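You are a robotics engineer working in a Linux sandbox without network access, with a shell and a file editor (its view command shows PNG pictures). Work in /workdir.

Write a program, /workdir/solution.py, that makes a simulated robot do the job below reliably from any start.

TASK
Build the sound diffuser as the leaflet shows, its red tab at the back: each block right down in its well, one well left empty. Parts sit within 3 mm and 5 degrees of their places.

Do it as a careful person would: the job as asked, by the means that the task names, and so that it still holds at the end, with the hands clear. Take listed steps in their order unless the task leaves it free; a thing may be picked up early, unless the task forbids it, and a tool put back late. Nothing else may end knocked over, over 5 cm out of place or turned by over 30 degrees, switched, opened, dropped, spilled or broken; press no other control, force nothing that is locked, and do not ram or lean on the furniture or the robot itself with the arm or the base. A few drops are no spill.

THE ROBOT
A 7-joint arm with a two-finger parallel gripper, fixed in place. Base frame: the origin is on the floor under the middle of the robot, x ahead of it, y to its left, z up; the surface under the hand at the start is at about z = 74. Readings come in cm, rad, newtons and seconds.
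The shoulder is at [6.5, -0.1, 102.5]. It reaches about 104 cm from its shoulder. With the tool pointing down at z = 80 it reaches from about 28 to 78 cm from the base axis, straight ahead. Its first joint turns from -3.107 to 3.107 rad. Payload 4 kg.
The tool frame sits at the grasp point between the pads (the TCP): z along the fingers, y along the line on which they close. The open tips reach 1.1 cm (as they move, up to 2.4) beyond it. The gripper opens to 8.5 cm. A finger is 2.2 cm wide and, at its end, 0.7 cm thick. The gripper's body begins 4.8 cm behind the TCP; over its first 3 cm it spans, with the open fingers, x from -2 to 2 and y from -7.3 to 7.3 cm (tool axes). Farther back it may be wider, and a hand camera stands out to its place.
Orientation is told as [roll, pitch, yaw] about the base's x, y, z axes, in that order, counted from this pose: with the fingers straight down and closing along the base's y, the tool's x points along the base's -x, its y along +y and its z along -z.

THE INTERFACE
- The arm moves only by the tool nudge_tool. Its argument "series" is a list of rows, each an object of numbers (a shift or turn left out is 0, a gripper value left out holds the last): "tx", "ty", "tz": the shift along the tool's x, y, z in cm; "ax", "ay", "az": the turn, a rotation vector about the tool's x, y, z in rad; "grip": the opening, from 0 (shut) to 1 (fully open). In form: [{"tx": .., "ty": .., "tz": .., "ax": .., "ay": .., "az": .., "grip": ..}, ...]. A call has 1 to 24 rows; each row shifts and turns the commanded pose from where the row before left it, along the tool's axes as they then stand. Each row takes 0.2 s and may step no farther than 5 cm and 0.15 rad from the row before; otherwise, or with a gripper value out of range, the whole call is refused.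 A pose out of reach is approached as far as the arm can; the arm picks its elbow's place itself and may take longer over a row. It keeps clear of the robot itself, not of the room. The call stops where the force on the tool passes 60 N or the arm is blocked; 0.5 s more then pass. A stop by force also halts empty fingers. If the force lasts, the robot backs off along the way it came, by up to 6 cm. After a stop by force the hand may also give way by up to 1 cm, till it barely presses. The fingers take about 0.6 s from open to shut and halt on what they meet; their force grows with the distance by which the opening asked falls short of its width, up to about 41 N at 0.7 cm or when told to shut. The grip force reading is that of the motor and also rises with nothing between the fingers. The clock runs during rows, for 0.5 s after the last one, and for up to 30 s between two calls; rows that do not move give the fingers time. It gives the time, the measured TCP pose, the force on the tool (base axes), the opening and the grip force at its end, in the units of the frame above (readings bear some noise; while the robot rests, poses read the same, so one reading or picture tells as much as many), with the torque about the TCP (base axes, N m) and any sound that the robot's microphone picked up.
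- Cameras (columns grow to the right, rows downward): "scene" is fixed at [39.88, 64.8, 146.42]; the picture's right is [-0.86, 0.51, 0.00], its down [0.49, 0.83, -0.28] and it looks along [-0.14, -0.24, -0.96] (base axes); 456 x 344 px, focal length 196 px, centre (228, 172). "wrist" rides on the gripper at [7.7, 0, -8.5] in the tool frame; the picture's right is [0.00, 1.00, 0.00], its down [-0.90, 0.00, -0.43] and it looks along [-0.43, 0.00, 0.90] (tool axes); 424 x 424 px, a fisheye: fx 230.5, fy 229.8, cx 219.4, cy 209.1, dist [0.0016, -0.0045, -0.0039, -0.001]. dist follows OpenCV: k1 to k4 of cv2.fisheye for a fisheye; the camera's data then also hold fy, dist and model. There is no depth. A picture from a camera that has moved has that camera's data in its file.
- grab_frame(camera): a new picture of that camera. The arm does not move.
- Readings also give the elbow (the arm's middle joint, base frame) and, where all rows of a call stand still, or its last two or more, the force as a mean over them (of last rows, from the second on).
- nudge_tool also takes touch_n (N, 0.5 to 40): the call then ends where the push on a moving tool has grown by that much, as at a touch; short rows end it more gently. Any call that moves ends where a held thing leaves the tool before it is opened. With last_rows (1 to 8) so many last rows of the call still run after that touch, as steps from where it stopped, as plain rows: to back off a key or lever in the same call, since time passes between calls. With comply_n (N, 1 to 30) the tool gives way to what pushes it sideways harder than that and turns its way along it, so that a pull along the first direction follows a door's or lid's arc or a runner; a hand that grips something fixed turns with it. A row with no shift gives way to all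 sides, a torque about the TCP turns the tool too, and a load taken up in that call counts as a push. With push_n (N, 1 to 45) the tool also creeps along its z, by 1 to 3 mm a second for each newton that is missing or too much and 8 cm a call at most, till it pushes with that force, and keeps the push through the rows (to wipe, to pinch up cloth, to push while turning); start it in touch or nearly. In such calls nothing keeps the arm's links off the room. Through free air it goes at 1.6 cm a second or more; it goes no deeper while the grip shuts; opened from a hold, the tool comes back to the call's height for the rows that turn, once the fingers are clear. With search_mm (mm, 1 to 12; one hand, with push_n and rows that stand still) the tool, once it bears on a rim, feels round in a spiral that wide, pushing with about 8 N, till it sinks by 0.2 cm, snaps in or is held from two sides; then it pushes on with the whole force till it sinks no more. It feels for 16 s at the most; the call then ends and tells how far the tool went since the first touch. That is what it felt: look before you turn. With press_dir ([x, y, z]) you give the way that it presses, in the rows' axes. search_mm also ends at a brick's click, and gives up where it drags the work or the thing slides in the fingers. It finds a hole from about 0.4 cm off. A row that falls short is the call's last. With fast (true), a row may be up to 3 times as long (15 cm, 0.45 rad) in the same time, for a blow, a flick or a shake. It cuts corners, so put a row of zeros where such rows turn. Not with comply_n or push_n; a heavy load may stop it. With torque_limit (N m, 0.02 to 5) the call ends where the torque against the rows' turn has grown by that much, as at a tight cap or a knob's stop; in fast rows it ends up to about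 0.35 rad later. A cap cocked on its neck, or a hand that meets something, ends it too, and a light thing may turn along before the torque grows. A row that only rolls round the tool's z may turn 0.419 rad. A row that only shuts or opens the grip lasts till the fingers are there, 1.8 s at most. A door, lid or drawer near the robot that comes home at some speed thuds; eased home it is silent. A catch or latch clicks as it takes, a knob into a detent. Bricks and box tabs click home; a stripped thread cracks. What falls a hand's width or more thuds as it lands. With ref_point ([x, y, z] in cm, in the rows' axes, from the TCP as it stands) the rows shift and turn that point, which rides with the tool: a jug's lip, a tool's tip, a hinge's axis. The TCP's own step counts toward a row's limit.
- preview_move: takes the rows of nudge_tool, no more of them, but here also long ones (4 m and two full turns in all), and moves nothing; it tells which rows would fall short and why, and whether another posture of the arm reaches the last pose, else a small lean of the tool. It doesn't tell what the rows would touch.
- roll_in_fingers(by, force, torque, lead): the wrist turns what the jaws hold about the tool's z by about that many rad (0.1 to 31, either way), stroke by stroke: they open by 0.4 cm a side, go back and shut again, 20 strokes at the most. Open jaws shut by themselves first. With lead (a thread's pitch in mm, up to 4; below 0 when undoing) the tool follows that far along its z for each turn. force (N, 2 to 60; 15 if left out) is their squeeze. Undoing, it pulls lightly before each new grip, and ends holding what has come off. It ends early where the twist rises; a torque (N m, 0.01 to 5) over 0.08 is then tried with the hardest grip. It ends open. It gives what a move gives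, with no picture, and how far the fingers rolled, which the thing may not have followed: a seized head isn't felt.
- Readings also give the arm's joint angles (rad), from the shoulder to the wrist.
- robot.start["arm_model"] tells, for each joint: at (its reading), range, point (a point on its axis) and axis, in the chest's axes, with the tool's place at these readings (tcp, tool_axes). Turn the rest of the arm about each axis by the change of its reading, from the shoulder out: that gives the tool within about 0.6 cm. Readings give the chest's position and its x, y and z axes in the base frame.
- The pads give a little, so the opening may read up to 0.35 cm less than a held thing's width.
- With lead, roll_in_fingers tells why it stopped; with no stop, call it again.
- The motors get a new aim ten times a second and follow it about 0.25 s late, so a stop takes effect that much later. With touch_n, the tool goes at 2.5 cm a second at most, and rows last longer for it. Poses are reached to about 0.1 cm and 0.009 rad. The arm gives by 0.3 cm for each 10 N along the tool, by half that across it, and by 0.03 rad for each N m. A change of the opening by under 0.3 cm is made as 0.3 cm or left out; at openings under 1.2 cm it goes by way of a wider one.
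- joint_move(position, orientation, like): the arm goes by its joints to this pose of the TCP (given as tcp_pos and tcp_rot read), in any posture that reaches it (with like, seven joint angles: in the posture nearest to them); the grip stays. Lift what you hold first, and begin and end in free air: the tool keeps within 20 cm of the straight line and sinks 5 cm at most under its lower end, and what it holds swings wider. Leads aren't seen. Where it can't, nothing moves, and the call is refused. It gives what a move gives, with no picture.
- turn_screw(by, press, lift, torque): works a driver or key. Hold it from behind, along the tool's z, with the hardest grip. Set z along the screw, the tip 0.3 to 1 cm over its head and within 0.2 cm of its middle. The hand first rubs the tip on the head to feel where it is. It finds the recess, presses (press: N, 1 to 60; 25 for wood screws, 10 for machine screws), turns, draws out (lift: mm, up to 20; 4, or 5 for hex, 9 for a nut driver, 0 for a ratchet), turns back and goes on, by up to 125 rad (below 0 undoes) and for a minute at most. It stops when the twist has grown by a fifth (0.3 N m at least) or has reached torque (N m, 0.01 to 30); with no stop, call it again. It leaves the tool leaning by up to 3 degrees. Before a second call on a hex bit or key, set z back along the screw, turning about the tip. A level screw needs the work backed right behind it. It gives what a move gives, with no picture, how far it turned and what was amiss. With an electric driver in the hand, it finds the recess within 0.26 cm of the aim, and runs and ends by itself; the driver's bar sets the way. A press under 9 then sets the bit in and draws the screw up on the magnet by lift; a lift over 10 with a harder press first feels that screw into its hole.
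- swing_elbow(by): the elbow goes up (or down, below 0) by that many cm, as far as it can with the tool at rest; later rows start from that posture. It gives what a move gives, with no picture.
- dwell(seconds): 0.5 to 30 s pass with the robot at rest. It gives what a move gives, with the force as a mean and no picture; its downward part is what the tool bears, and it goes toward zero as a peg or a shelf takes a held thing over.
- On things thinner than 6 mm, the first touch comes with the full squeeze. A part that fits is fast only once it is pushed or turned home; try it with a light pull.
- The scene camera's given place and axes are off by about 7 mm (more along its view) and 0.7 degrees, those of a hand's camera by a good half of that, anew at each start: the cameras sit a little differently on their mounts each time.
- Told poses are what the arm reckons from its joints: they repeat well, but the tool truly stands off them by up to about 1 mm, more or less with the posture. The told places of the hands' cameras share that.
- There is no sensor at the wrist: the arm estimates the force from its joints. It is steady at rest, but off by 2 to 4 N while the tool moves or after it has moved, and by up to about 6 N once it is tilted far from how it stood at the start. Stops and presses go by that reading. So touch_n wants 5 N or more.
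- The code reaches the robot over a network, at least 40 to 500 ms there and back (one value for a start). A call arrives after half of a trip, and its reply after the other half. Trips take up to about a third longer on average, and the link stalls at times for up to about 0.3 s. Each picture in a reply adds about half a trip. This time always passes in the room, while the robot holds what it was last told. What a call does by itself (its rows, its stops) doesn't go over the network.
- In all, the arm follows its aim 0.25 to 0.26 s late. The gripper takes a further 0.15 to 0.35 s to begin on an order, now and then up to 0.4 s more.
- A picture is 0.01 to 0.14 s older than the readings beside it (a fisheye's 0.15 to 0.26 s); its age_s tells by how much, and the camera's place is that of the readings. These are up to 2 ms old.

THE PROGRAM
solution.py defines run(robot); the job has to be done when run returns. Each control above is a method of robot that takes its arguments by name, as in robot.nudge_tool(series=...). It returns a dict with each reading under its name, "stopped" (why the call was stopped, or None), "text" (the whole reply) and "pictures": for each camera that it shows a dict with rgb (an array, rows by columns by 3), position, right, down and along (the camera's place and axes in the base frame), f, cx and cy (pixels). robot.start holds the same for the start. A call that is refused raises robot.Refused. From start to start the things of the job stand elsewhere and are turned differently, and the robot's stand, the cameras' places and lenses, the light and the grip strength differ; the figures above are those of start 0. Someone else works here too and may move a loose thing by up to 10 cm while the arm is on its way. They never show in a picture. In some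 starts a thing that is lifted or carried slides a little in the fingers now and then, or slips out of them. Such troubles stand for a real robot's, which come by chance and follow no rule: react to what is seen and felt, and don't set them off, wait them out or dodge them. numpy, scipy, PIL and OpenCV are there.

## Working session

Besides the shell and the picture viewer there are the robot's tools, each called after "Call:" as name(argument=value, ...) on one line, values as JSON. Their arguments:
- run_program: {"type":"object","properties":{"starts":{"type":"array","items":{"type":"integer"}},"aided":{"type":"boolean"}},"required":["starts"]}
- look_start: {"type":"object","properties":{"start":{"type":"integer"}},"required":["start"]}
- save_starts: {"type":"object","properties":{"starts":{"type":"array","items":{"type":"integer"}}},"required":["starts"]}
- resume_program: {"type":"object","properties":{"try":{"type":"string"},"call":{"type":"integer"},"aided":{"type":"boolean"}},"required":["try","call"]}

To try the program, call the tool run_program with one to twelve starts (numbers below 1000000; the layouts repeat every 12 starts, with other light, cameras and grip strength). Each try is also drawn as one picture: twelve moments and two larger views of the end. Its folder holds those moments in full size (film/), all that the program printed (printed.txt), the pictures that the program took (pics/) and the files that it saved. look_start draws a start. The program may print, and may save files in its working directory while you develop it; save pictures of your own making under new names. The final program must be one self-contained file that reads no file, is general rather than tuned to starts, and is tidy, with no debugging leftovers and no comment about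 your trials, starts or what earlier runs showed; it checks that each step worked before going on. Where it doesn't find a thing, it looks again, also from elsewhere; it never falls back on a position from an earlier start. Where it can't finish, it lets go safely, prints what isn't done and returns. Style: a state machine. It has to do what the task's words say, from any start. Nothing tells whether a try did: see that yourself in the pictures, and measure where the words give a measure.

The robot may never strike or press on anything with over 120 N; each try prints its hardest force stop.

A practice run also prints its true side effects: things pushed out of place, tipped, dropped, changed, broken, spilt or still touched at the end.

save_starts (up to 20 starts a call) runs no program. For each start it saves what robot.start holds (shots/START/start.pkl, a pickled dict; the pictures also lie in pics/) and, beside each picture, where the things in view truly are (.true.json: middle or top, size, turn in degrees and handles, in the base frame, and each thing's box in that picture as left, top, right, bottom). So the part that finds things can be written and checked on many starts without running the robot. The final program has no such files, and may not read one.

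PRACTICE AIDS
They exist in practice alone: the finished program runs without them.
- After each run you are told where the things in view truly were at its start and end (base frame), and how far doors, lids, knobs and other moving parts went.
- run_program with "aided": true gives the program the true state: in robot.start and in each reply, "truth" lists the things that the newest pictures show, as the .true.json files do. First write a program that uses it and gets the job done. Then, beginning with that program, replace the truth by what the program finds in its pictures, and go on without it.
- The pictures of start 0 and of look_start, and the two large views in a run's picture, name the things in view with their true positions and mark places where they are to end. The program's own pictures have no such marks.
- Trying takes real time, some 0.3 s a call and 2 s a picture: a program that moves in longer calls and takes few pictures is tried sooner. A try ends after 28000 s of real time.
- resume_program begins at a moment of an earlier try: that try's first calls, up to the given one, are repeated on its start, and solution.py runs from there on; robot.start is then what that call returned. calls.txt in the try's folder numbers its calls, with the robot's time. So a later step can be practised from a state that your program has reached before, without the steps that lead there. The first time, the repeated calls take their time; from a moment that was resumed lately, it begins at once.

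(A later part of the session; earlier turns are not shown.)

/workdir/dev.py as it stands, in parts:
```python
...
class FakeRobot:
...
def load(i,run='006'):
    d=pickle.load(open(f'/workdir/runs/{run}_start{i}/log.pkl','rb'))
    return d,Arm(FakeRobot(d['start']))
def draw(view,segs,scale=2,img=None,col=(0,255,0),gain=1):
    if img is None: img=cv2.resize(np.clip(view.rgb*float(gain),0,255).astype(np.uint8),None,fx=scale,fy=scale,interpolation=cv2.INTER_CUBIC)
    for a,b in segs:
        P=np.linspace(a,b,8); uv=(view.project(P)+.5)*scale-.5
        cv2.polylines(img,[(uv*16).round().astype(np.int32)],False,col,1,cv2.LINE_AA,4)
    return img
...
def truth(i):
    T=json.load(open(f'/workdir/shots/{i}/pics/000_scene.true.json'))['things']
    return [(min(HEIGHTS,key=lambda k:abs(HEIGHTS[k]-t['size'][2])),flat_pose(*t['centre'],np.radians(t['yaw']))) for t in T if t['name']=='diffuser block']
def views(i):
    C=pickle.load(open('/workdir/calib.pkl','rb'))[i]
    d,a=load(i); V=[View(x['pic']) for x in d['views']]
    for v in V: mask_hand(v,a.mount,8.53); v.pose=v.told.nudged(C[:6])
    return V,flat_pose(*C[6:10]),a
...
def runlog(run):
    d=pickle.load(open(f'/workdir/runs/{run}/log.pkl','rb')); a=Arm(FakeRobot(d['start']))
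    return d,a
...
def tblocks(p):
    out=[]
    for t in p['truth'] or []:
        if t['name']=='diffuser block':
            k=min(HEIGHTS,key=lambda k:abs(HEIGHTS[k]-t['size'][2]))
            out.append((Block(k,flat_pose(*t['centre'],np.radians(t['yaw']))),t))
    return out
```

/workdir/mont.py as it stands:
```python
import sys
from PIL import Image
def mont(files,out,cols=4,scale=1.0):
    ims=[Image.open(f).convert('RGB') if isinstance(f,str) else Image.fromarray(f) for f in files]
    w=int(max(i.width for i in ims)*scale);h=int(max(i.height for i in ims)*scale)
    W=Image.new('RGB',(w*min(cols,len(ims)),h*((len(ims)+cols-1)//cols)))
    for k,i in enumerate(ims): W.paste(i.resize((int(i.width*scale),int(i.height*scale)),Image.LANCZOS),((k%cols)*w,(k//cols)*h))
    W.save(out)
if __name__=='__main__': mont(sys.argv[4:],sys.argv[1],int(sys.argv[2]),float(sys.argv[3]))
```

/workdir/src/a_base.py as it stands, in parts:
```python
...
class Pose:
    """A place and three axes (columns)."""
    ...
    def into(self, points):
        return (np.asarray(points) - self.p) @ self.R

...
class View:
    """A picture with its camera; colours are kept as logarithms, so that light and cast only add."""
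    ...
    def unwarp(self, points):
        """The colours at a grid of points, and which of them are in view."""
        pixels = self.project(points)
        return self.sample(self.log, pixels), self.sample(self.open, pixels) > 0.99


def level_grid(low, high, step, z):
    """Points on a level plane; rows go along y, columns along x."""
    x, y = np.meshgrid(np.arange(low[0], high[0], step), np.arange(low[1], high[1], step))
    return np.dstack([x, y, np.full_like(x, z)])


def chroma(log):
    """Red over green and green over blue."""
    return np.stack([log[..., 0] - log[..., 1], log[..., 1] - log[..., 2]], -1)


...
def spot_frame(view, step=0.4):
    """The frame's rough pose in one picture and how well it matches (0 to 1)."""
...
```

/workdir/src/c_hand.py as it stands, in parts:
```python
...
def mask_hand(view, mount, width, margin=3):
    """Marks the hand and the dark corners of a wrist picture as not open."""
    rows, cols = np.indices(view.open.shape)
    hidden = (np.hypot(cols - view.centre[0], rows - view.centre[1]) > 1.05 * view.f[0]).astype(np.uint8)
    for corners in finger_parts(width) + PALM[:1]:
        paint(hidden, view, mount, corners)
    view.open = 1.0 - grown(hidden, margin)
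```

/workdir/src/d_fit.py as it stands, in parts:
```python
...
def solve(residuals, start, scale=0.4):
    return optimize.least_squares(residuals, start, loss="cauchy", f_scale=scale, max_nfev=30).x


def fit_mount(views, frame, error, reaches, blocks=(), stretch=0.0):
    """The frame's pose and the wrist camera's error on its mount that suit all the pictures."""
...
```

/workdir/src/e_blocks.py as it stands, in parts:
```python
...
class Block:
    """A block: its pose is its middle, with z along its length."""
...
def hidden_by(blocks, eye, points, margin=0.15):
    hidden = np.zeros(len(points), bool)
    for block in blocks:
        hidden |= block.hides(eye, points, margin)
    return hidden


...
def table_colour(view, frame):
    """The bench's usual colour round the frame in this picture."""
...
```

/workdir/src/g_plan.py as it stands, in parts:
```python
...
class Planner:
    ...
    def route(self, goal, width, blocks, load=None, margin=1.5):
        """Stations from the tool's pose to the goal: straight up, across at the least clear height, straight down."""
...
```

```bash
cd /workdir; cat runs/011_start1/dbg.txt | cut -c1-330
```

```text
touch18 start 0.22 -0.05 end 0.22 -0.02 z -0.69 [0.6 0.5 2.1] t 3.5 [0.4 0.5 0.2] stopped in row 14: 
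      in hand [-0.19  0.01  3.19] 1
touch18 start 0.01 -0.25 end -0.02 -0.22 z -0.83 [0.1 0.8 1.1] t 3.5 [ 0.  -0.3 -0.3] stopped in row 14: 
      in hand [-0.28 -0.02  3.14] 2
touch18 start -0.37 0.04 end -0.25 0.03 z -1.98 [ 1.3 -0.4  5.5] t 3.7 [ 0.4  0.2 -0.3]  
      in hand [-0.18 -0.01  3.12] 1
touch18 start -0.02 0.34 end 0.10 0.32 z -0.73 [-0.3 -0.4  1.9] t 3.4 [-0.4 -0.2 -0.3] stopped in row 14: 
      in hand [-0.29  0.01  3.07] 1
touch18 start 0.30 0.28 end 0.25 0.33 z -0.67 [0.3 0.3 1.8] t 3.3 [-0.   0.2  0.4] stopped in row 13: 
      in hand [-0.29 -0.03  3.02] 1
touch18 start -0.48 0.02 end -0.28 -0.01 z -2.05 [ 2.3 -1.4  3.7] t 3.7 [0.3 0.2 0. ]  
      in hand [-0.27 -0.06  3.07] 1
touch18 start 0.51 -0.50 end 0.55 -0.57 z -0.70 [0.8 0.4 0.8] t 3.7 [ 0.4  0.  -0.1] stopped in row 15: 
      in hand [-0.27  0.    3.11] 1
comply start 0.25 0.08 end 0.22 -0.03 z -0.75 [-1.2  0.3  0.6] t 3.3 [0.3 0.1 0. ] stopped in row 14: 
      in hand [-0.23 -0.04  3.06] 1
comply start -0.02 -0.25 end -0.04 -0.18 z -0.91 [-0.3 -0.5  0.9] t 3.6 [ 0.1 -0.4  0.1] stopped in row 15: 
      in hand [-0.23 -0.01  3.02] 1
comply start -0.38 -0.03 end -0.27 -0.00 z -2.11 [-1.4 -0.6  4.8] t 3.6 [ 0.3  0.1 -0.4]  
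      in hand [-0.29 -0.06  3.1 ] 1
comply start -0.02 0.39 end -0.02 0.27 z -0.80 [-0.3 -1.   1.9] t 3.4 [ 0.  -0.4 -0.9] stopped in row 14: 
      in hand [-0.29  0.02  3.09] 1
comply start 0.33 0.29 end 0.32 0.27 z -0.75 [ 0.1 -0.7  0.9] t 3.5 [0.4 0.2 0.1] stopped in row 15: 
      in hand [-0.23 -0.    3.  ] 1
comply start -0.45 -0.02 end -0.36 -0.10 z -2.06 [2.4 0.8 2.5] t 3.6 [-0.5  1.4 -0.2]  
      in hand [-0.27  0.02  3.04] 1
comply start 0.51 -0.49 end 0.56 -0.51 z -0.76 [-0.5  0.   1.3] t 3.6 [ 0.5  0.  -0. ] stopped in row 15: 
      in hand [-0.23 -0.03  2.94] 1
search start 0.22 -0.00 end -0.09 0.04 z -2.19 [ 0.4 -0.1  0.7] t 8.0 [0.3 0.1 0.1] stopped in row 3:  ['mean force: [-0.63, -1.31, 5.86]', 'the tool went since the first touch: [-0.27, 0.23, -1.41]', 'stopped in row 3: it sank and bears again, or is held from two sides; the commanded pose is now the measured one']
      in hand [-0.3   0.01  2.97] 1
search start -0.01 -0.29 end -0.10 -0.09 z -2.18 [-0.3  0.1  1.5] t 7.6 [0.3 0.2 0.1] stopped in row 3:  ['mean force: [-1.34, -3.09, 6.4]', 'the tool went since the first touch: [-0.18, -0.05, -1.24]', 'stopped in row 3: it sank and bears again, or is held from two sides; the commanded pose is now the measured one']
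      in hand [-0.25 -0.09  2.96] 0
search start -0.34 0.01 end -0.24 -0.17 z -2.18 [ 1.3 -1.   4.4] t 20.7 [ 1.3 -0.  -0.6]  ['mean force: [0.87, -3.02, 6.94]', 'the tool went since the first touch: [0.11, 0.11, 0.0]']
      in hand [-0.3  -0.02  3.  ] 1
search start -0.00 0.35 end -0.01 0.03 z -2.22 [ 0.  -0.6  2.2] t 9.3 [ 0.4 -0.2  0.3] stopped in row 3:  ['mean force: [-0.26, -1.99, 6.71]', 'the tool went since the first touch: [0.17, 0.26, -1.4]', 'stopped in row 3: it sank and bears again, or is held from two sides; the commanded pose is now the measured one']
      in hand [-0.23 -0.06  2.96] 0
search start 0.35 0.32 end 0.07 -0.00 z -2.24 [-0.3 -0.8  1.9] t 8.9 [ 0.2 -0.2  0.5] stopped in row 3:  ['mean force: [-0.41, -1.87, 6.35]', 'the tool went since the first touch: [0.03, 0.38, -1.43]', 'stopped in row 3: it sank and bears again, or is held from two sides; the commanded pose is now the measured one']
      in hand [-0.22 -0.01  2.93] 0
search start -0.43 0.02 end -0.06 -0.00 z -2.26 [ 0.4 -0.5  1.4] t 10.7 [ 0.2  0.4 -0.1] stopped in row 3:  ['mean force: [0.64, -1.03, 6.6]', 'the tool went since the first touch: [0.22, -0.32, -1.43]', 'stopped in row 3: it sank and bears again, or is held from two sides; the commanded pose is now the measured one']
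      in hand [-0.24 -0.04  2.91] 1
search start 0.49 -0.50 end 0.02 -0.24 z -2.26 [-0.6 -0.2  1.2] t 8.5 [ 0.1  0.1 -0.2] stopped in row 3:  ['mean force: [-0.99, -1.83, 6.47]', 'the tool went since the first touch: [-0.54, 0.12, -1.41]', 'stopped in row 3: it sank and bears again, or is held from two sides; the commanded pose is now the measured one']
      in hand [-0.31  0.01  2.93] 0
```

```bash
cd /workdir; sed -n 146,158p runs/008_start5/dbg.txt | sed 's/q=\[[^]]*\]//' | cut -c1-200; sed -n 249,256p runs/008_start5/dbg.txt | sed 's/q=\[[^]]*\]//' | cut -c1-200;  sed -n 141,150p runs/008_start0/dbg.txt | sed 's/q=\[[^]]*\]//' | cut -c1-200; sed -n 25,33p runs/008_start6/dbg.txt | sed 's/q=\[[^]]*\]//' | cut -c1-200
cat > exp3.py <<'E'
import numpy as np
from scipy.spatial.transform import Rotation as Ro
W=WIDTH; STEP=STEPSIZE
def run(robot):
    def R(r): return Ro.from_euler('xyz',r['tcp_rot']).as_matrix()*[-1,1,-1]
    r=robot.nudge_tool(series=[{'grip':W/8.5}]*3); print(r['gripper_width'],r['gripper_force'])
    def go(r,ps,**k):
        rows=[];b=np.array(r['tcp_pos'])
        for p in ps:
            rows.append(dict(zip(('tx','ty','tz'),map(float,(p-b)@R(r))))); b=p
        return robot.nudge_tool(series=rows,**k)
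    b=np.array(r['tcp_pos']); top=np.r_[b[:2],89.2]; end=np.array([41,47,89.2])
    P=list(np.linspace(b,top,int(np.linalg.norm(top-b)/STEP)+2)[1:])+list(np.linspace(top,end,int(np.linalg.norm(end-top)/STEP)+2)[1:])
    for i in range(0,len(P),24):
        r=go(r,P[i:i+24]); print(r['time_s'],r['tcp_pos'],r['gripper_width'],r['gripper_force'],r['stopped'],[l for l in r['text'].split('\n') if 'heard' in l])
        if r['stopped']: break
    for k in range(2):
        o=robot.grab_frame(camera='scene')
        print([(t['centre'],t['tilt']) for t in o['truth'] if t['size'][2]==5.8])
E
sed 's/WIDTH/3.4/; s/STEPSIZE/3.0/' exp3.py > solution.py
```

```text
    #117 nudge_tool n=4 t=215.3 p=[40.81, 46.55, 85.92] F=[0.7, 1.0, 0.7] w=4.88 gf=0.0  
choose #118
    orange [37.834 26.249 76.985] (1, 0) [71.  5.] 6.0
approach #118
    #119 nudge_tool n=12 t=219.6 p=[37.72, 26.07, 85.43] F=[1.0, 1.0, 0.3] w=6.0 gf=0.1  
   fit#120 orange score 0.88/41 moved [0.141 0.043 0.   ] [ 0.   0.  -0.7] yaw 70.2 tilt 0.0 truth-est [-0.175  0.108 -0.085] yaw 161.0 tilt 0
grasp #120
    #121 nudge_tool n=8 t=223.0 p=[37.93, 26.05, 80.18] F=[0.3, 0.5, 1.7] w=6.0 gf=0.0  
    #122 nudge_tool n=3 t=225.3 p=[37.94, 26.07, 80.22] F=[0.3, 0.5, 1.3] w=3.84 gf=42.8   mean force: [0.27, 0.44, 1.48]
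carry #123
    #124 nudge_tool n=20 t=227.5 p=[38.19, 28.84, 89.07] F=[-1.2, -0.2, 0.9] w=1.72 gf=2.5  stopped in row 6: the held thing left the tool; the commanded pose is now the measured one heard: thud stopp
align #124
    miss [0.054 0.042 1.958]
    #195 nudge_tool n=11 t=354.8 p=[28.44, 56.52, 87.67] F=[-1.3, 0.2, 2.8] w=6.0 gf=0.0  
   fit#196 teal score 0.88/47 moved [ 0.082 -0.02   0.   ] [0.  0.  0.8] yaw 67.7 tilt 0.0 truth-est [-0.131  0.305 -0.085] yaw -22.0 tilt 0
grasp #196
    #197 nudge_tool n=7 t=358.2 p=[28.51, 56.45, 82.68] F=[-0.2, 2.4, 0.4] w=6.0 gf=0.0  
    #198 nudge_tool n=3 t=360.4 p=[28.49, 56.47, 82.73] F=[-0.9, 2.1, 0.1] w=3.84 gf=42.4   mean force: [-0.82, 1.99, 0.04]
carry #199
    #200 nudge_tool n=15 t=362.5 p=[28.52, 56.5, 90.59] F=[0.5, 0.7, 1.3] w=0.0 gf=34.8  stopped in row 4: the held thing left the tool; the commanded pose is now the measured one stopped in row 4: th
align #200
    orange [30.334 49.229 76.913] (0, 3) [49.  5.] 6.0
approach #123
    #124 nudge_tool n=18 t=252.0 p=[30.22, 49.17, 85.19] F=[0.8, 0.1, 0.9] w=5.96 gf=0.1   mean force: [0.52, -0.07, 0.99]
   fit#125 orange score 0.90/41 moved [-0.029 -0.065  0.   ] [0.  0.  0.2] yaw 49.0 tilt 0.0 truth-est [-0.006  0.036 -0.013] yaw -41.0 tilt 0
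grasp #125
    #126 nudge_tool n=7 t=255.5 p=[30.13, 49.11, 80.21] F=[-0.3, 0.3, 0.8] w=5.96 gf=0.2  
    #127 nudge_tool n=3 t=257.6 p=[30.14, 49.12, 80.25] F=[-0.3, -0.3, 0.7] w=3.8 gf=40.6   mean force: [-0.33, -0.04, 0.73]
carry #128
    #129 nudge_tool n=17 t=260.0 p=[34.66, 49.11, 87.01] F=[1.4, 0.0, -1.3] w=0.0 gf=32.6  stopped in row 7: the held thing left the tool; the commanded pose is now the measured one stopped in row 7: 
align #129
approach #34
    #35 nudge_tool n=22 t=72.1 p=[9.52, 55.62, 83.18] F=[-0.7, -1.0, 0.0] w=6.05 gf=0.1  
   fit#36 cream score 0.71/33 moved [ 0.005 -0.03   0.   ] [0.  0.  0.8] yaw 81.1 tilt 0.0 truth-est [-0.157 -0.065 -0.056] yaw 80.0 tilt 0
grasp #36
    #37 nudge_tool n=8 t=75.3 p=[9.54, 55.53, 78.12] F=[-0.3, -0.6, 0.6] w=6.05 gf=0.0  
    #38 nudge_tool n=3 t=77.5 p=[9.54, 55.54, 78.15] F=[-0.2, -0.6, 0.6] w=3.81 gf=32.7   mean force: [-0.23, -0.6, 0.57]
carry #39
    #40 nudge_tool n=22 t=82.3 p=[40.94, 53.25, 86.67] F=[0.5, -2.1, 0.2] w=0.0 gf=22.9  stopped in row 19: the held thing left the tool; the commanded pose is now the measured one stopped in row 19: 
align #40
```

Call:
resume_program(try="008_start5", call=121, aided=true)

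```text
start 5: the program ran to its end; ended at 228 s after 4 calls; force stops 0; side effects: wj block on the floor; picture: runs/012_start5/film.png
truly, at the start (base frame, cm): diffuser block middle [51.4, 36.4, 78.1], turned -49.0 degrees; diffuser block middle [31.8, 46.0, 75.7], turned -54.0 degrees; diffuser block middle [61.7, 47.9, 79.3], turned -174.0 degrees; diffuser block middle [39.3, 38.2, 76.9], turned 56.0 degrees; diffuser block middle [27.1, 41.7, 76.9], turned -35.0 degrees; diffuser block middle [57.8, 42.4, 79.3], turned 131.0 degrees; diffuser block middle [45.5, 33.2, 78.1], turned -57.0 degrees; diffuser block middle [36.0, 77.3, 79.3], turned -100.0 degrees; diffuser block middle [32.3, 33.1, 75.7], turned -30.0 degrees; diffuser block middle [28.5, 57.1, 78.1], turned -22.0 degrees; diffuser block middle [16.8, 46.9, 75.7], turned -116.0 degrees; diffuser block middle [13.5, 53.6, 75.7], turned 170.0 degrees; diffuser block middle [26.5, 67.9, 78.1], turned -76.0 degrees; diffuser block middle [37.8, 26.4, 76.9], turned 161.0 degrees; diffuser block middle [35.2, 68.3, 79.3], turned -31.0 degrees; pencil microphone middle [49.0, 17.2, 76.2], turned -135.0 degrees
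truly, at the end (base frame, cm): diffuser block middle [51.4, 36.4, 78.1], turned -49.0 degrees; diffuser block middle [41.0, 53.0, 76.6], turned -45.0 degrees; diffuser block middle [61.7, 47.9, 79.3], turned -174.0 degrees; diffuser block middle [30.4, 40.0, 76.9], turned 60.0 degrees; diffuser block middle [41.0, 46.9, 77.8], turned -45.0 degrees; diffuser block middle [57.8, 42.4, 79.3], turned 131.0 degrees; diffuser block middle [45.5, 33.2, 78.1], turned -57.0 degrees; diffuser block middle [36.0, 77.3, 79.3], turned -100.0 degrees; diffuser block middle [34.9, 53.0, 76.6], turned 135.0 degrees; diffuser block middle [28.5, 57.1, 78.1], turned -22.0 degrees; diffuser block middle [47.1, 47.0, 77.2], turned -135.0 degrees; diffuser block middle [47.1, 59.2, 76.6], turned 136.0 degrees; diffuser block middle [26.5, 67.9, 78.1], turned -76.0 degrees; diffuser block middle [35.2, 68.3, 79.3], turned -31.0 degrees; pencil microphone middle [49.0, 17.2, 76.2], turned -135.0 degrees; pencil microphone middle [52.5, 20.7, 76.2], turned 45.0 degrees
3.84 17.1
227.0 [38.62, 30.71, 89.16] 3.44 0.1 stopped in row 5: the held thing left the tool; the commanded pose is now the measured one ['heard: thud']
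[([30.4, 40.0, 76.9], 0), ([41.0, 46.9, 77.8], 0), ([-12.4, 38.7, 4.7], 135)]
[([30.4, 40.0, 76.9], 0), ([41.0, 46.9, 77.8], 0), ([-18.9, 50.4, 2.8], 80)]
```

```bash
cd /workdir; ls runs/012_start5/film; python3 -c "
from PIL import Image; print(Image.open('runs/012_start5/film.png').size)"
```

```text
00_0s.png
01_17s.png
02_29s.png
03_50s.png
04_86s.png
05_103s.png
06_115s.png
07_141s.png
08_170s.png
09_202s.png
10_225s.png
11_228s.png
(1280, 1000)
```

View /workdir/runs/012_start5/film.png

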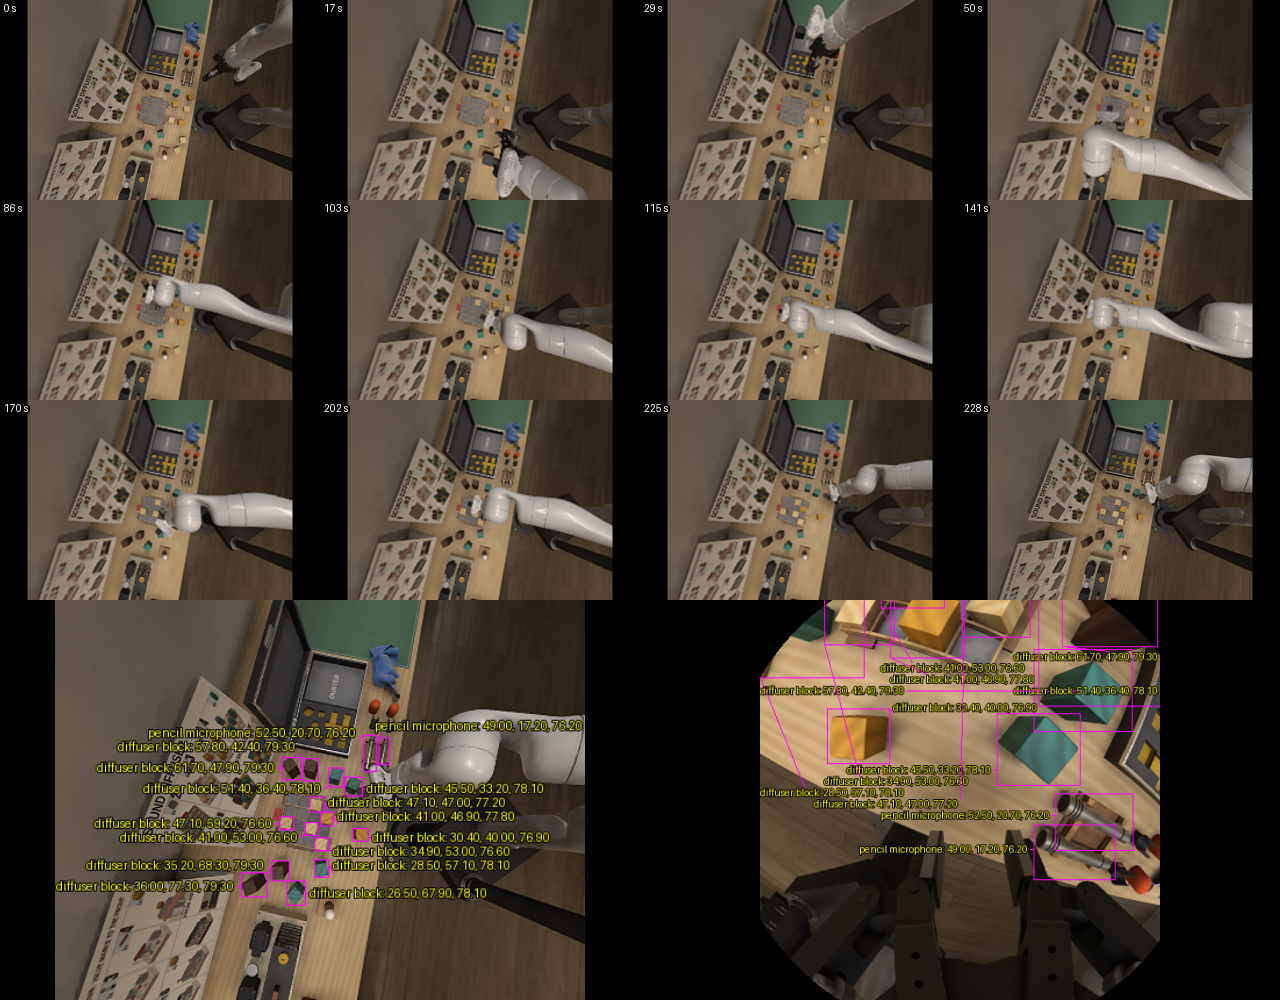

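```bash
cd /workdir
cat > t14.py <<'E'
from dev import *
np.set_printoptions(suppress=True,precision=3,linewidth=200)
a=Arm(FakeRobot(pickle.load(open('shots/3/start.pkl','rb'))))
V=[]
for f in sorted(glob.glob('runs/008_start3/pics/*_wrist.json'))[1:16]:
    j=json.load(open(f)); 
    if not V: print(j.keys())
    j['rgb']=np.array(Image.open(f[:-4]+'png')); v=View(j); mask_hand(v,a.mount,8.53); V.append(v)
print(views(3)[1].p)
for v in V[:10]:
    F,m=spot_frame(v); print(F.p,np.degrees(F.heading),m)
F,m=spot_frame(V[7])
F,e,c=fit_mount(V[7:8],F,np.zeros(6),(6,3)); print(F.p,e,c)
F,e,c=fit_mount(V[:10],F,e,(5,3)); print(F.p,e,c)
mont([draw(V[7],[])],'v/a.png',1,1)
for run in ['007_start2']+[f'008_start{i}' for i in (0,1,4,5,6)]:
    d,_=runlog(run); seen={}
    for p in d['pics']:
        for t in p['truth'] or []:
            if t['name']!='diffuser block': seen.setdefault(t['name'],set()).add(tuple(np.round(t['centre'])))
        if p['frame'] is None or not p['blocks']: continue
        F=Pose(*p['frame']); K=[x[1] for x in p['blocks']]
        for b,t in tblocks(p):
            if t['tilt']==0 and abs(t['foot_top_z'][0]-74)<.05 and min(np.linalg.norm(b.pose.p-k) for k in K)>0.8 and p['held'] is None and tuple(t['centre']) not in seen:
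                seen[tuple(t['centre'])]=1; print(run,p['call'],p['state'],b.kind,t['centre'])
    print({k:len(v) for k,v in seen.items() if isinstance(k,str)})
E
python3 t14.py
```

```text
dict_keys(['position', 'right', 'down', 'along', 'f', 'cx', 'cy', 'fy', 'dist', 'model', 'age_s'])
[47.597 42.561 74.053]
[47.6 42.4 74. ] 42.0 0.6487979292869568
[47.6 42.4 74. ] 42.0 0.6962034106254578
[47.6 42.8 74. ] 42.0 0.7044627070426941
[47.6 42.4 74. ] 48.00000000000001 0.700751781463623
[48.  42.8 74. ] 48.00000000000001 0.6632224321365356
[48.  42.4 74. ] 48.00000000000001 0.6700265407562256
[48.  42.4 74. ] 48.00000000000001 0.711512565612793
[48.  42.4 74. ] 48.00000000000001 0.709770917892456
[47.6 42.4 74. ] 42.0 0.7160607576370239
[47.6 42.4 74. ] 42.0 0.6822676658630371
[47.723 42.585 73.984] [-0.     0.003 -0.045  0.001 -0.003 -0.   ] 72.0
[51.315 47.532 73.87 ] [-0.573 -5.596 -0.175  0.012 -0.004  0.003] 71.6
007_start2 82 survey cream [15.1, 34.5, 75.7]
{'pencil microphone': 2, 'diffuser frame': 1, 'thumb nut': 1, 'blown valve': 1, 'diffuser leaflet': 1}
008_start0 40 survey cream [15.8, 49.7, 75.7]
{'thumb nut': 1, 'diffuser frame': 1, 'pencil microphone': 2, 'blown valve': 1, 'diffuser leaflet': 1, 'microphone case': 1}
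{'thumb nut': 1, 'diffuser frame': 1, 'pencil microphone': 2, 'blown valve': 1, 'valve': 1, 'diffuser leaflet': 1}
{'pencil microphone': 2, 'diffuser frame': 1, 'thumb nut': 1, 'blown valve': 1, 'diffuser leaflet': 1}
008_start5 120 approach orange [30.4, 40.0, 76.9]
008_start5 204 survey teal [28.6, 56.9, 78.1]
{'pencil microphone': 2, 'diffuser frame': 1, 'thumb nut': 1, 'blown valve': 1, 'diffuser leaflet': 1}
{'pencil microphone': 2, 'diffuser frame': 1, 'thumb nut': 1, 'case lid': 1, 'blown valve': 1, 'microphone case': 1}
```

```bash
cd /workdir
cat > t15.py <<'E'
from dev import *
ims=[]
for i in (0,3,7):
    V,F,a=views(i)
    v=V[10]; ims.append(draw(v,[],2)[:500])
    c=pickle.load(open(f'v/cloud{i}.pkl','rb'))
    c=c if isinstance(c,np.ndarray) else c[0]
    m=c[(abs(c[:,1])<12)&(c[:,0]>12)]
    print(i,[(z,np.round(np.median(m[abs(m[:,2]-z)<1,0]),1)) for z in (3,8,13,18,23) if (abs(m[:,2]-z)<1).any()],F.into(v.pose.p).round(1),a.hand_length)
    ims.append(draw(V[7],[],2)[:500])
mont(ims,'v/a.png',2,1)
E
python3 t15.py
```

```text
0 [(3, np.float64(17.1)), (8, np.float64(20.0)), (13, np.float64(22.7)), (18, np.float64(25.7))] [ 0.8 -1.  26.8] 30.980014525496923
3 [(3, np.float64(21.0)), (8, np.float64(23.8)), (13, np.float64(26.5)), (18, np.float64(29.3))] [ 0.6 -0.4 27.3] 30.930006466213364
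7 [(3, np.float64(19.9)), (8, np.float64(22.9)), (13, np.float64(25.6)), (18, np.float64(28.3))] [ 1.5  0.2 26.6] 30.960098514055147
```

View /workdir/v/a.png

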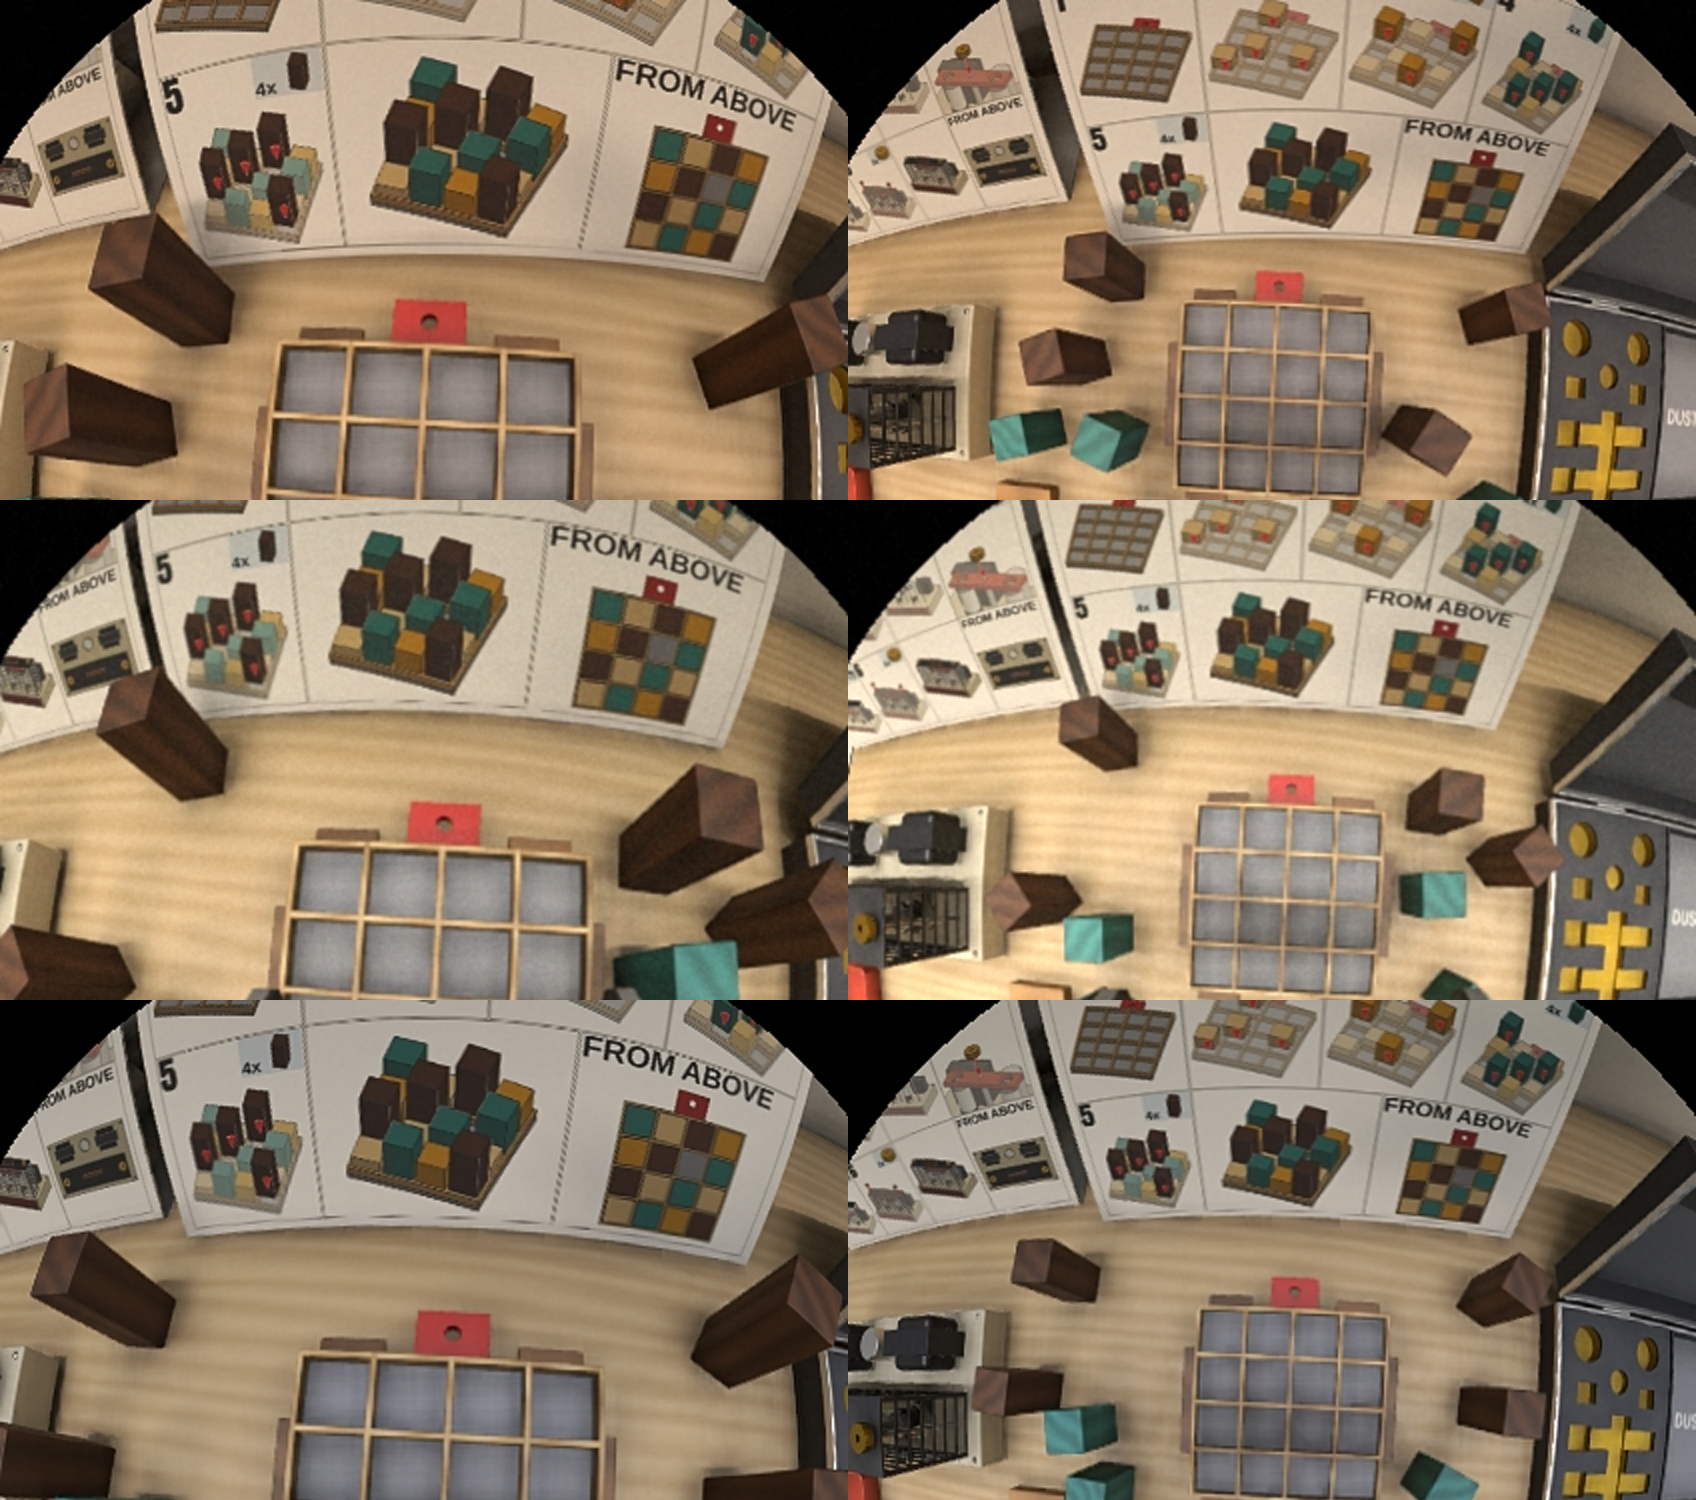

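```bash
cd /workdir; cat > src/f_leaflet.py <<'E'


# ---------------------------------------------------------------- the leaflet
# Its inks against the paper: brightness, red over green, green over blue (logarithms).
INKS = {"cream": (-0.4, 0.13, 0.45), "orange": (-0.6, 0.3, 0.9), "teal": (-0.6, -0.6, 0.0),
        "brown": (-1.2, 0.3, 0.1), None: (-0.5, -0.05, -0.05)}


def read_design(view, frame, step=0.08):
    """The kind of block for each well, rows from the tab on, as the leaflet's view from above has it; or None."""
    across, up = np.meshgrid(np.arange(30, -30, -step), np.arange(26, -5, -step))
    colours, seen = view.unwarp(frame.out(np.dstack([HALF + 9 + up / 2, across, up * 0.87])))
    paper = cv2.morphologyEx(cv2.GaussianBlur(colours, (0, 0), 3), cv2.MORPH_CLOSE, np.ones((141, 141), np.uint8))
    ink = colours - paper
    red = (ink[..., 0] - ink[..., 1] > 0.55) & (ink[..., 1] - ink[..., 2] < 0.3)
    printed = (ink[..., 2] < -0.28) & seen & ~red
    labels, _ = ndimage.label(cv2.morphologyEx(printed.astype(np.uint8), cv2.MORPH_OPEN, np.ones((13, 13), np.uint8)))
    for label in np.flatnonzero(np.bincount(labels.ravel()) > 2000)[1:]:
        spots = np.float32(np.argwhere(labels == label)[:, ::-1])
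        corners = spots[np.argmax(spots @ [[-1, 1, 1, -1], [-1, -1, 1, 1]], 0)]
        if not 0.93 < len(spots) / (cv2.contourArea(corners) + 1) < 1.1:
            continue
        square = cv2.getPerspectiveTransform(corners, np.float32([[0, 10], [40, 10], [40, 50], [0, 50]]))
        plan, tab = (cv2.warpPerspective(image, square, (40, 50)) for image in (ink, red.astype(np.float32)))
        cells = np.median(plan[10:].reshape(4, 10, 4, 10, 3)[:, 3:8, :, 3:8], (1, 3))
        looks = np.dstack([cells[..., 1], chroma(cells)])
        misses = np.linalg.norm((looks[:, :, None] - list(INKS.values())) / [0.4, 0.22, 0.3], axis=3)
        kinds = {well: list(INKS)[misses[well].argmin()] for well in np.ndindex(4, 4)}
        design = {well: kind for well, kind in kinds.items() if kind}
        if len(design) == 15 and misses.min(2).max() < 1.5 and tab[3:10, 15:25].mean() > 0.3:
            read_design.looks = looks, misses.min(2).max(), tab[3:10, 15:25].mean()
            return design
    return None
E
cat > t16.py <<'E'
from dev import *
np.set_printoptions(suppress=True,precision=2,linewidth=200)
rows = ("teal cream brown orange", "orange brown - teal", "brown cream teal cream", "cream teal orange brown")
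D={(r, c): kind for r, row in enumerate(rows) for c, kind in enumerate(row.split()) if kind != "-"}
L={k:[] for k in INKS}
for i in range(12):
    V,F,a=views(i); s=''; t=time.time(); w=[]
    for v in V:
        d=read_design(v,F); s+='.' if d is None else 'Y' if d==D else 'X'
        if d:
            w.append(read_design.looks[1:])
            for k in np.ndindex(4,4): L[D.get(k)].append(read_design.looks[0][k])
    print(i,s,round(time.time()-t,1),np.max(w,0) if w else '',np.min(w,0) if w else '')
for k in L: print(k,np.mean(L[k],0),np.std(L[k],0))
E
python3 t16.py
```

```text
0 YYYYYYYYYYY.... 1.0 [1.08 0.83] [0.6  0.61]
1 ...Y....Y.Y.... 0.9 [1.02 0.77] [0.59 0.53]
2 .YYY..YYYYY.... 0.9 [0.96 0.59] [0.69 0.36]
3 YYYYYYYYYYY.... 0.8 [0.99 0.66] [0.6  0.37]
4 .....Y......... 0.9 [1.2 0.4] [1.2 0.4]
5 YYYY.XYYYYY.... 0.9 [0.95 0.74] [0.53 0.54]
6 YYY....YYYY.... 0.9 [0.85 0.56] [0.6  0.31]
7 .YYYYYYYYYY.... 0.9 [0.92 0.8 ] [0.64 0.61]
8 YYYYY.YYYYY.... 0.8 [0.96 0.8 ] [0.52 0.57]
9 YYYYYYYYYYY.... 0.8 [1.01 0.68] [0.68 0.41]
10 .Y...YYYY.Y.... 0.8 [0.93 0.59] [0.61 0.38]
11 XYYYYYYYY.Y.... 0.9 [1.35 0.75] [0.51 0.47]
cream [-0.41  0.14  0.3 ] [0.04 0.01 0.01]
orange [-0.63  0.29  0.76] [0.04 0.01 0.04]
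teal [-0.78 -0.49  0.03] [0.04 0.03 0.01]
brown [-1.3   0.23  0.11] [0.04 0.01 0.02]
None [-0.65 -0.01 -0.03] [0.04 0.01 0.01]
```

```bash
cd /workdir; cat > t17.py <<'E'
from dev import *
np.set_printoptions(suppress=True,precision=2,linewidth=200)
S={}
for i in range(12):
    V,F,a=views(i); B=[Block(k,p) for k,p in truth(i)]
    for v in V[:10:2]+V[10:]:
        v.table=table_colour(v,F)
        for b in B:
            for ax in range(3):
                for sg in (1,-1):
                    l=b.pose.into(v.pose.p)
                    if (sg*l[ax]-b.half[ax])/np.linalg.norm(l)<0.3: continue
                    P=b.pose.out(np.roll(np.array([(x,y,sg) for x in(-.5,0,.5) for y in(-.5,0,.5)]),ax+1,1)*b.half)
                    c,seen=v.unwarp(P); seen&=~hidden_by([o for o in B if o is not b],v.pose.p,P,.4)
                    c=c[seen]-v.table
                    S.setdefault((b.kind,'top' if ax==2 else 'side'),[]).append(np.c_[c[:,1],chroma(c)])
        P=F.out(level_grid((-24,-20),(12,20),1.5,0)).reshape(-1,3); P=P[abs(F.into(P)[:,:2]).max(1)>HALF+4]
        c,seen=v.unwarp(P); seen&=~hidden_by(B,v.pose.p,P,.5); c=c[seen]-v.table
        S.setdefault(('table',''),[]).append(np.c_[c[:,1],chroma(c)])
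        P=F.out(WALL_POINTS); c,seen=v.unwarp(P); seen&=~hidden_by(B,v.pose.p,P,.5); c=c[seen]-v.table
        S.setdefault(('wall',''),[]).append(np.c_[c[:,1],chroma(c)])
S={k:np.vstack(x) for k,x in S.items()}
for k,x in sorted(S.items()): print(k,len(x),*[np.percentile(x[:,j],[3,50,97]) for j in range(3)])
im=np.zeros((500,1500,3),np.uint8)
col={'cream':(255,255,150),'orange':(255,140,0),'teal':(0,200,200),'brown':(200,60,60),'table':(90,90,255),'wall':(0,255,0)}
for k,x in S.items():
    for p in x[np.random.permutation(len(x))[:2500]]:
        for n,(a,b) in enumerate(((p[2]*300+130,-p[0]*150+120),(p[1]*300+300,-p[0]*150+120),(p[1]*300+300,-p[2]*300+380))):
            if 0<=a<500 and 0<=b<500: im[int(b),int(a)+500*n]=col[k[0]]
Image.fromarray(im).save('v/a.png')
E
python3 t17.py
```

```text
('brown', 'side') 3633 [-1.71 -1.45 -1.26] [0.14 0.21 0.28] [-0.02  0.1   0.21]
('brown', 'top') 2974 [-0.92 -0.71 -0.52] [0.05 0.12 0.17] [-0.15 -0.09 -0.02]
('cream', 'side') 2320 [-1.02 -0.69 -0.45] [0.08 0.13 0.18] [0.15 0.25 0.36]
('cream', 'top') 2533 [0.05 0.21 0.32] [-0.09 -0.    0.02] [-0.    0.05  0.09]
('orange', 'side') 1563 [-1.34 -0.93 -0.66] [0.22 0.28 0.32] [0.56 0.82 1.07]
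('orange', 'top') 1756 [-0.2  -0.04  0.09] [0.11 0.15 0.18] [0.41 0.55 0.73]
('table', '') 16636 [-0.29  0.01  0.15] [-0.02 -0.    0.02] [-0.05 -0.    0.04]
('teal', 'side') 2759 [-1.37 -0.98 -0.71] [-0.62 -0.51 -0.33] [-0.15 -0.07  0.03]
('teal', 'top') 3087 [-0.3  -0.1   0.03] [-0.68 -0.61 -0.51] [-0.23 -0.21 -0.19]
('wall', '') 8581 [-0.45 -0.08  0.14] [-0.05 -0.01  0.05] [-0.13 -0.07  0.01]
```

View /workdir/v/a.png

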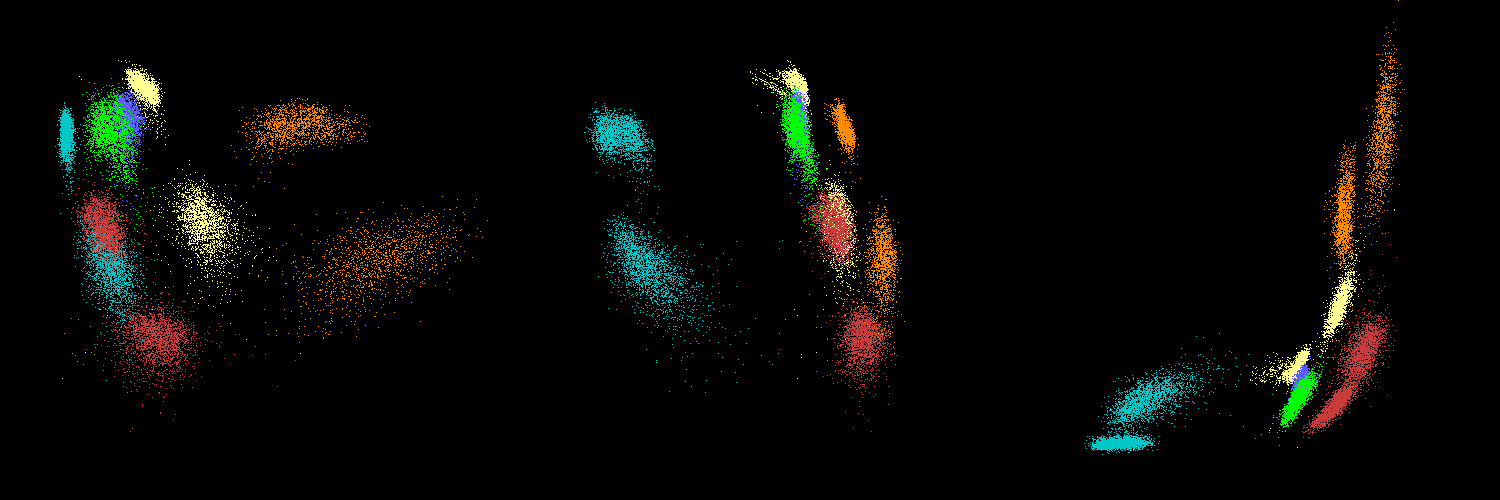

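```bash
cd /workdir; cat > t18.py <<'E'
from dev import *
ims=[]
for i,k in ((4,10),(1,7),(4,2),(11,0)):
    V,frame,a=views(i); view=V[k]; step=.08
    across, up = np.meshgrid(np.arange(30, -30, -step), np.arange(26, -5, -step))
    colours, seen = view.unwarp(frame.out(np.dstack([HALF + 9 + up / 2, across, up * 0.87])))
    paper = cv2.morphologyEx(cv2.GaussianBlur(colours, (0, 0), 3), cv2.MORPH_CLOSE, np.ones((141, 141), np.uint8))
    ink = colours - paper
    red = (ink[..., 0] - ink[..., 1] > 0.55) & (ink[..., 1] - ink[..., 2] < 0.3)
    printed = (ink[..., 2] < -0.28) & seen & ~red
    o=cv2.morphologyEx(printed.astype(np.uint8), cv2.MORPH_OPEN, np.ones((13, 13), np.uint8))
    ims+=[np.clip(np.exp(colours)-8,0,255).astype(np.uint8),np.dstack([red*255,o*155+printed*100,printed*100]).astype(np.uint8)]
mont(ims,'v/a.png',2,1)
E
python3 t18.py
```

```text
(no output)
```

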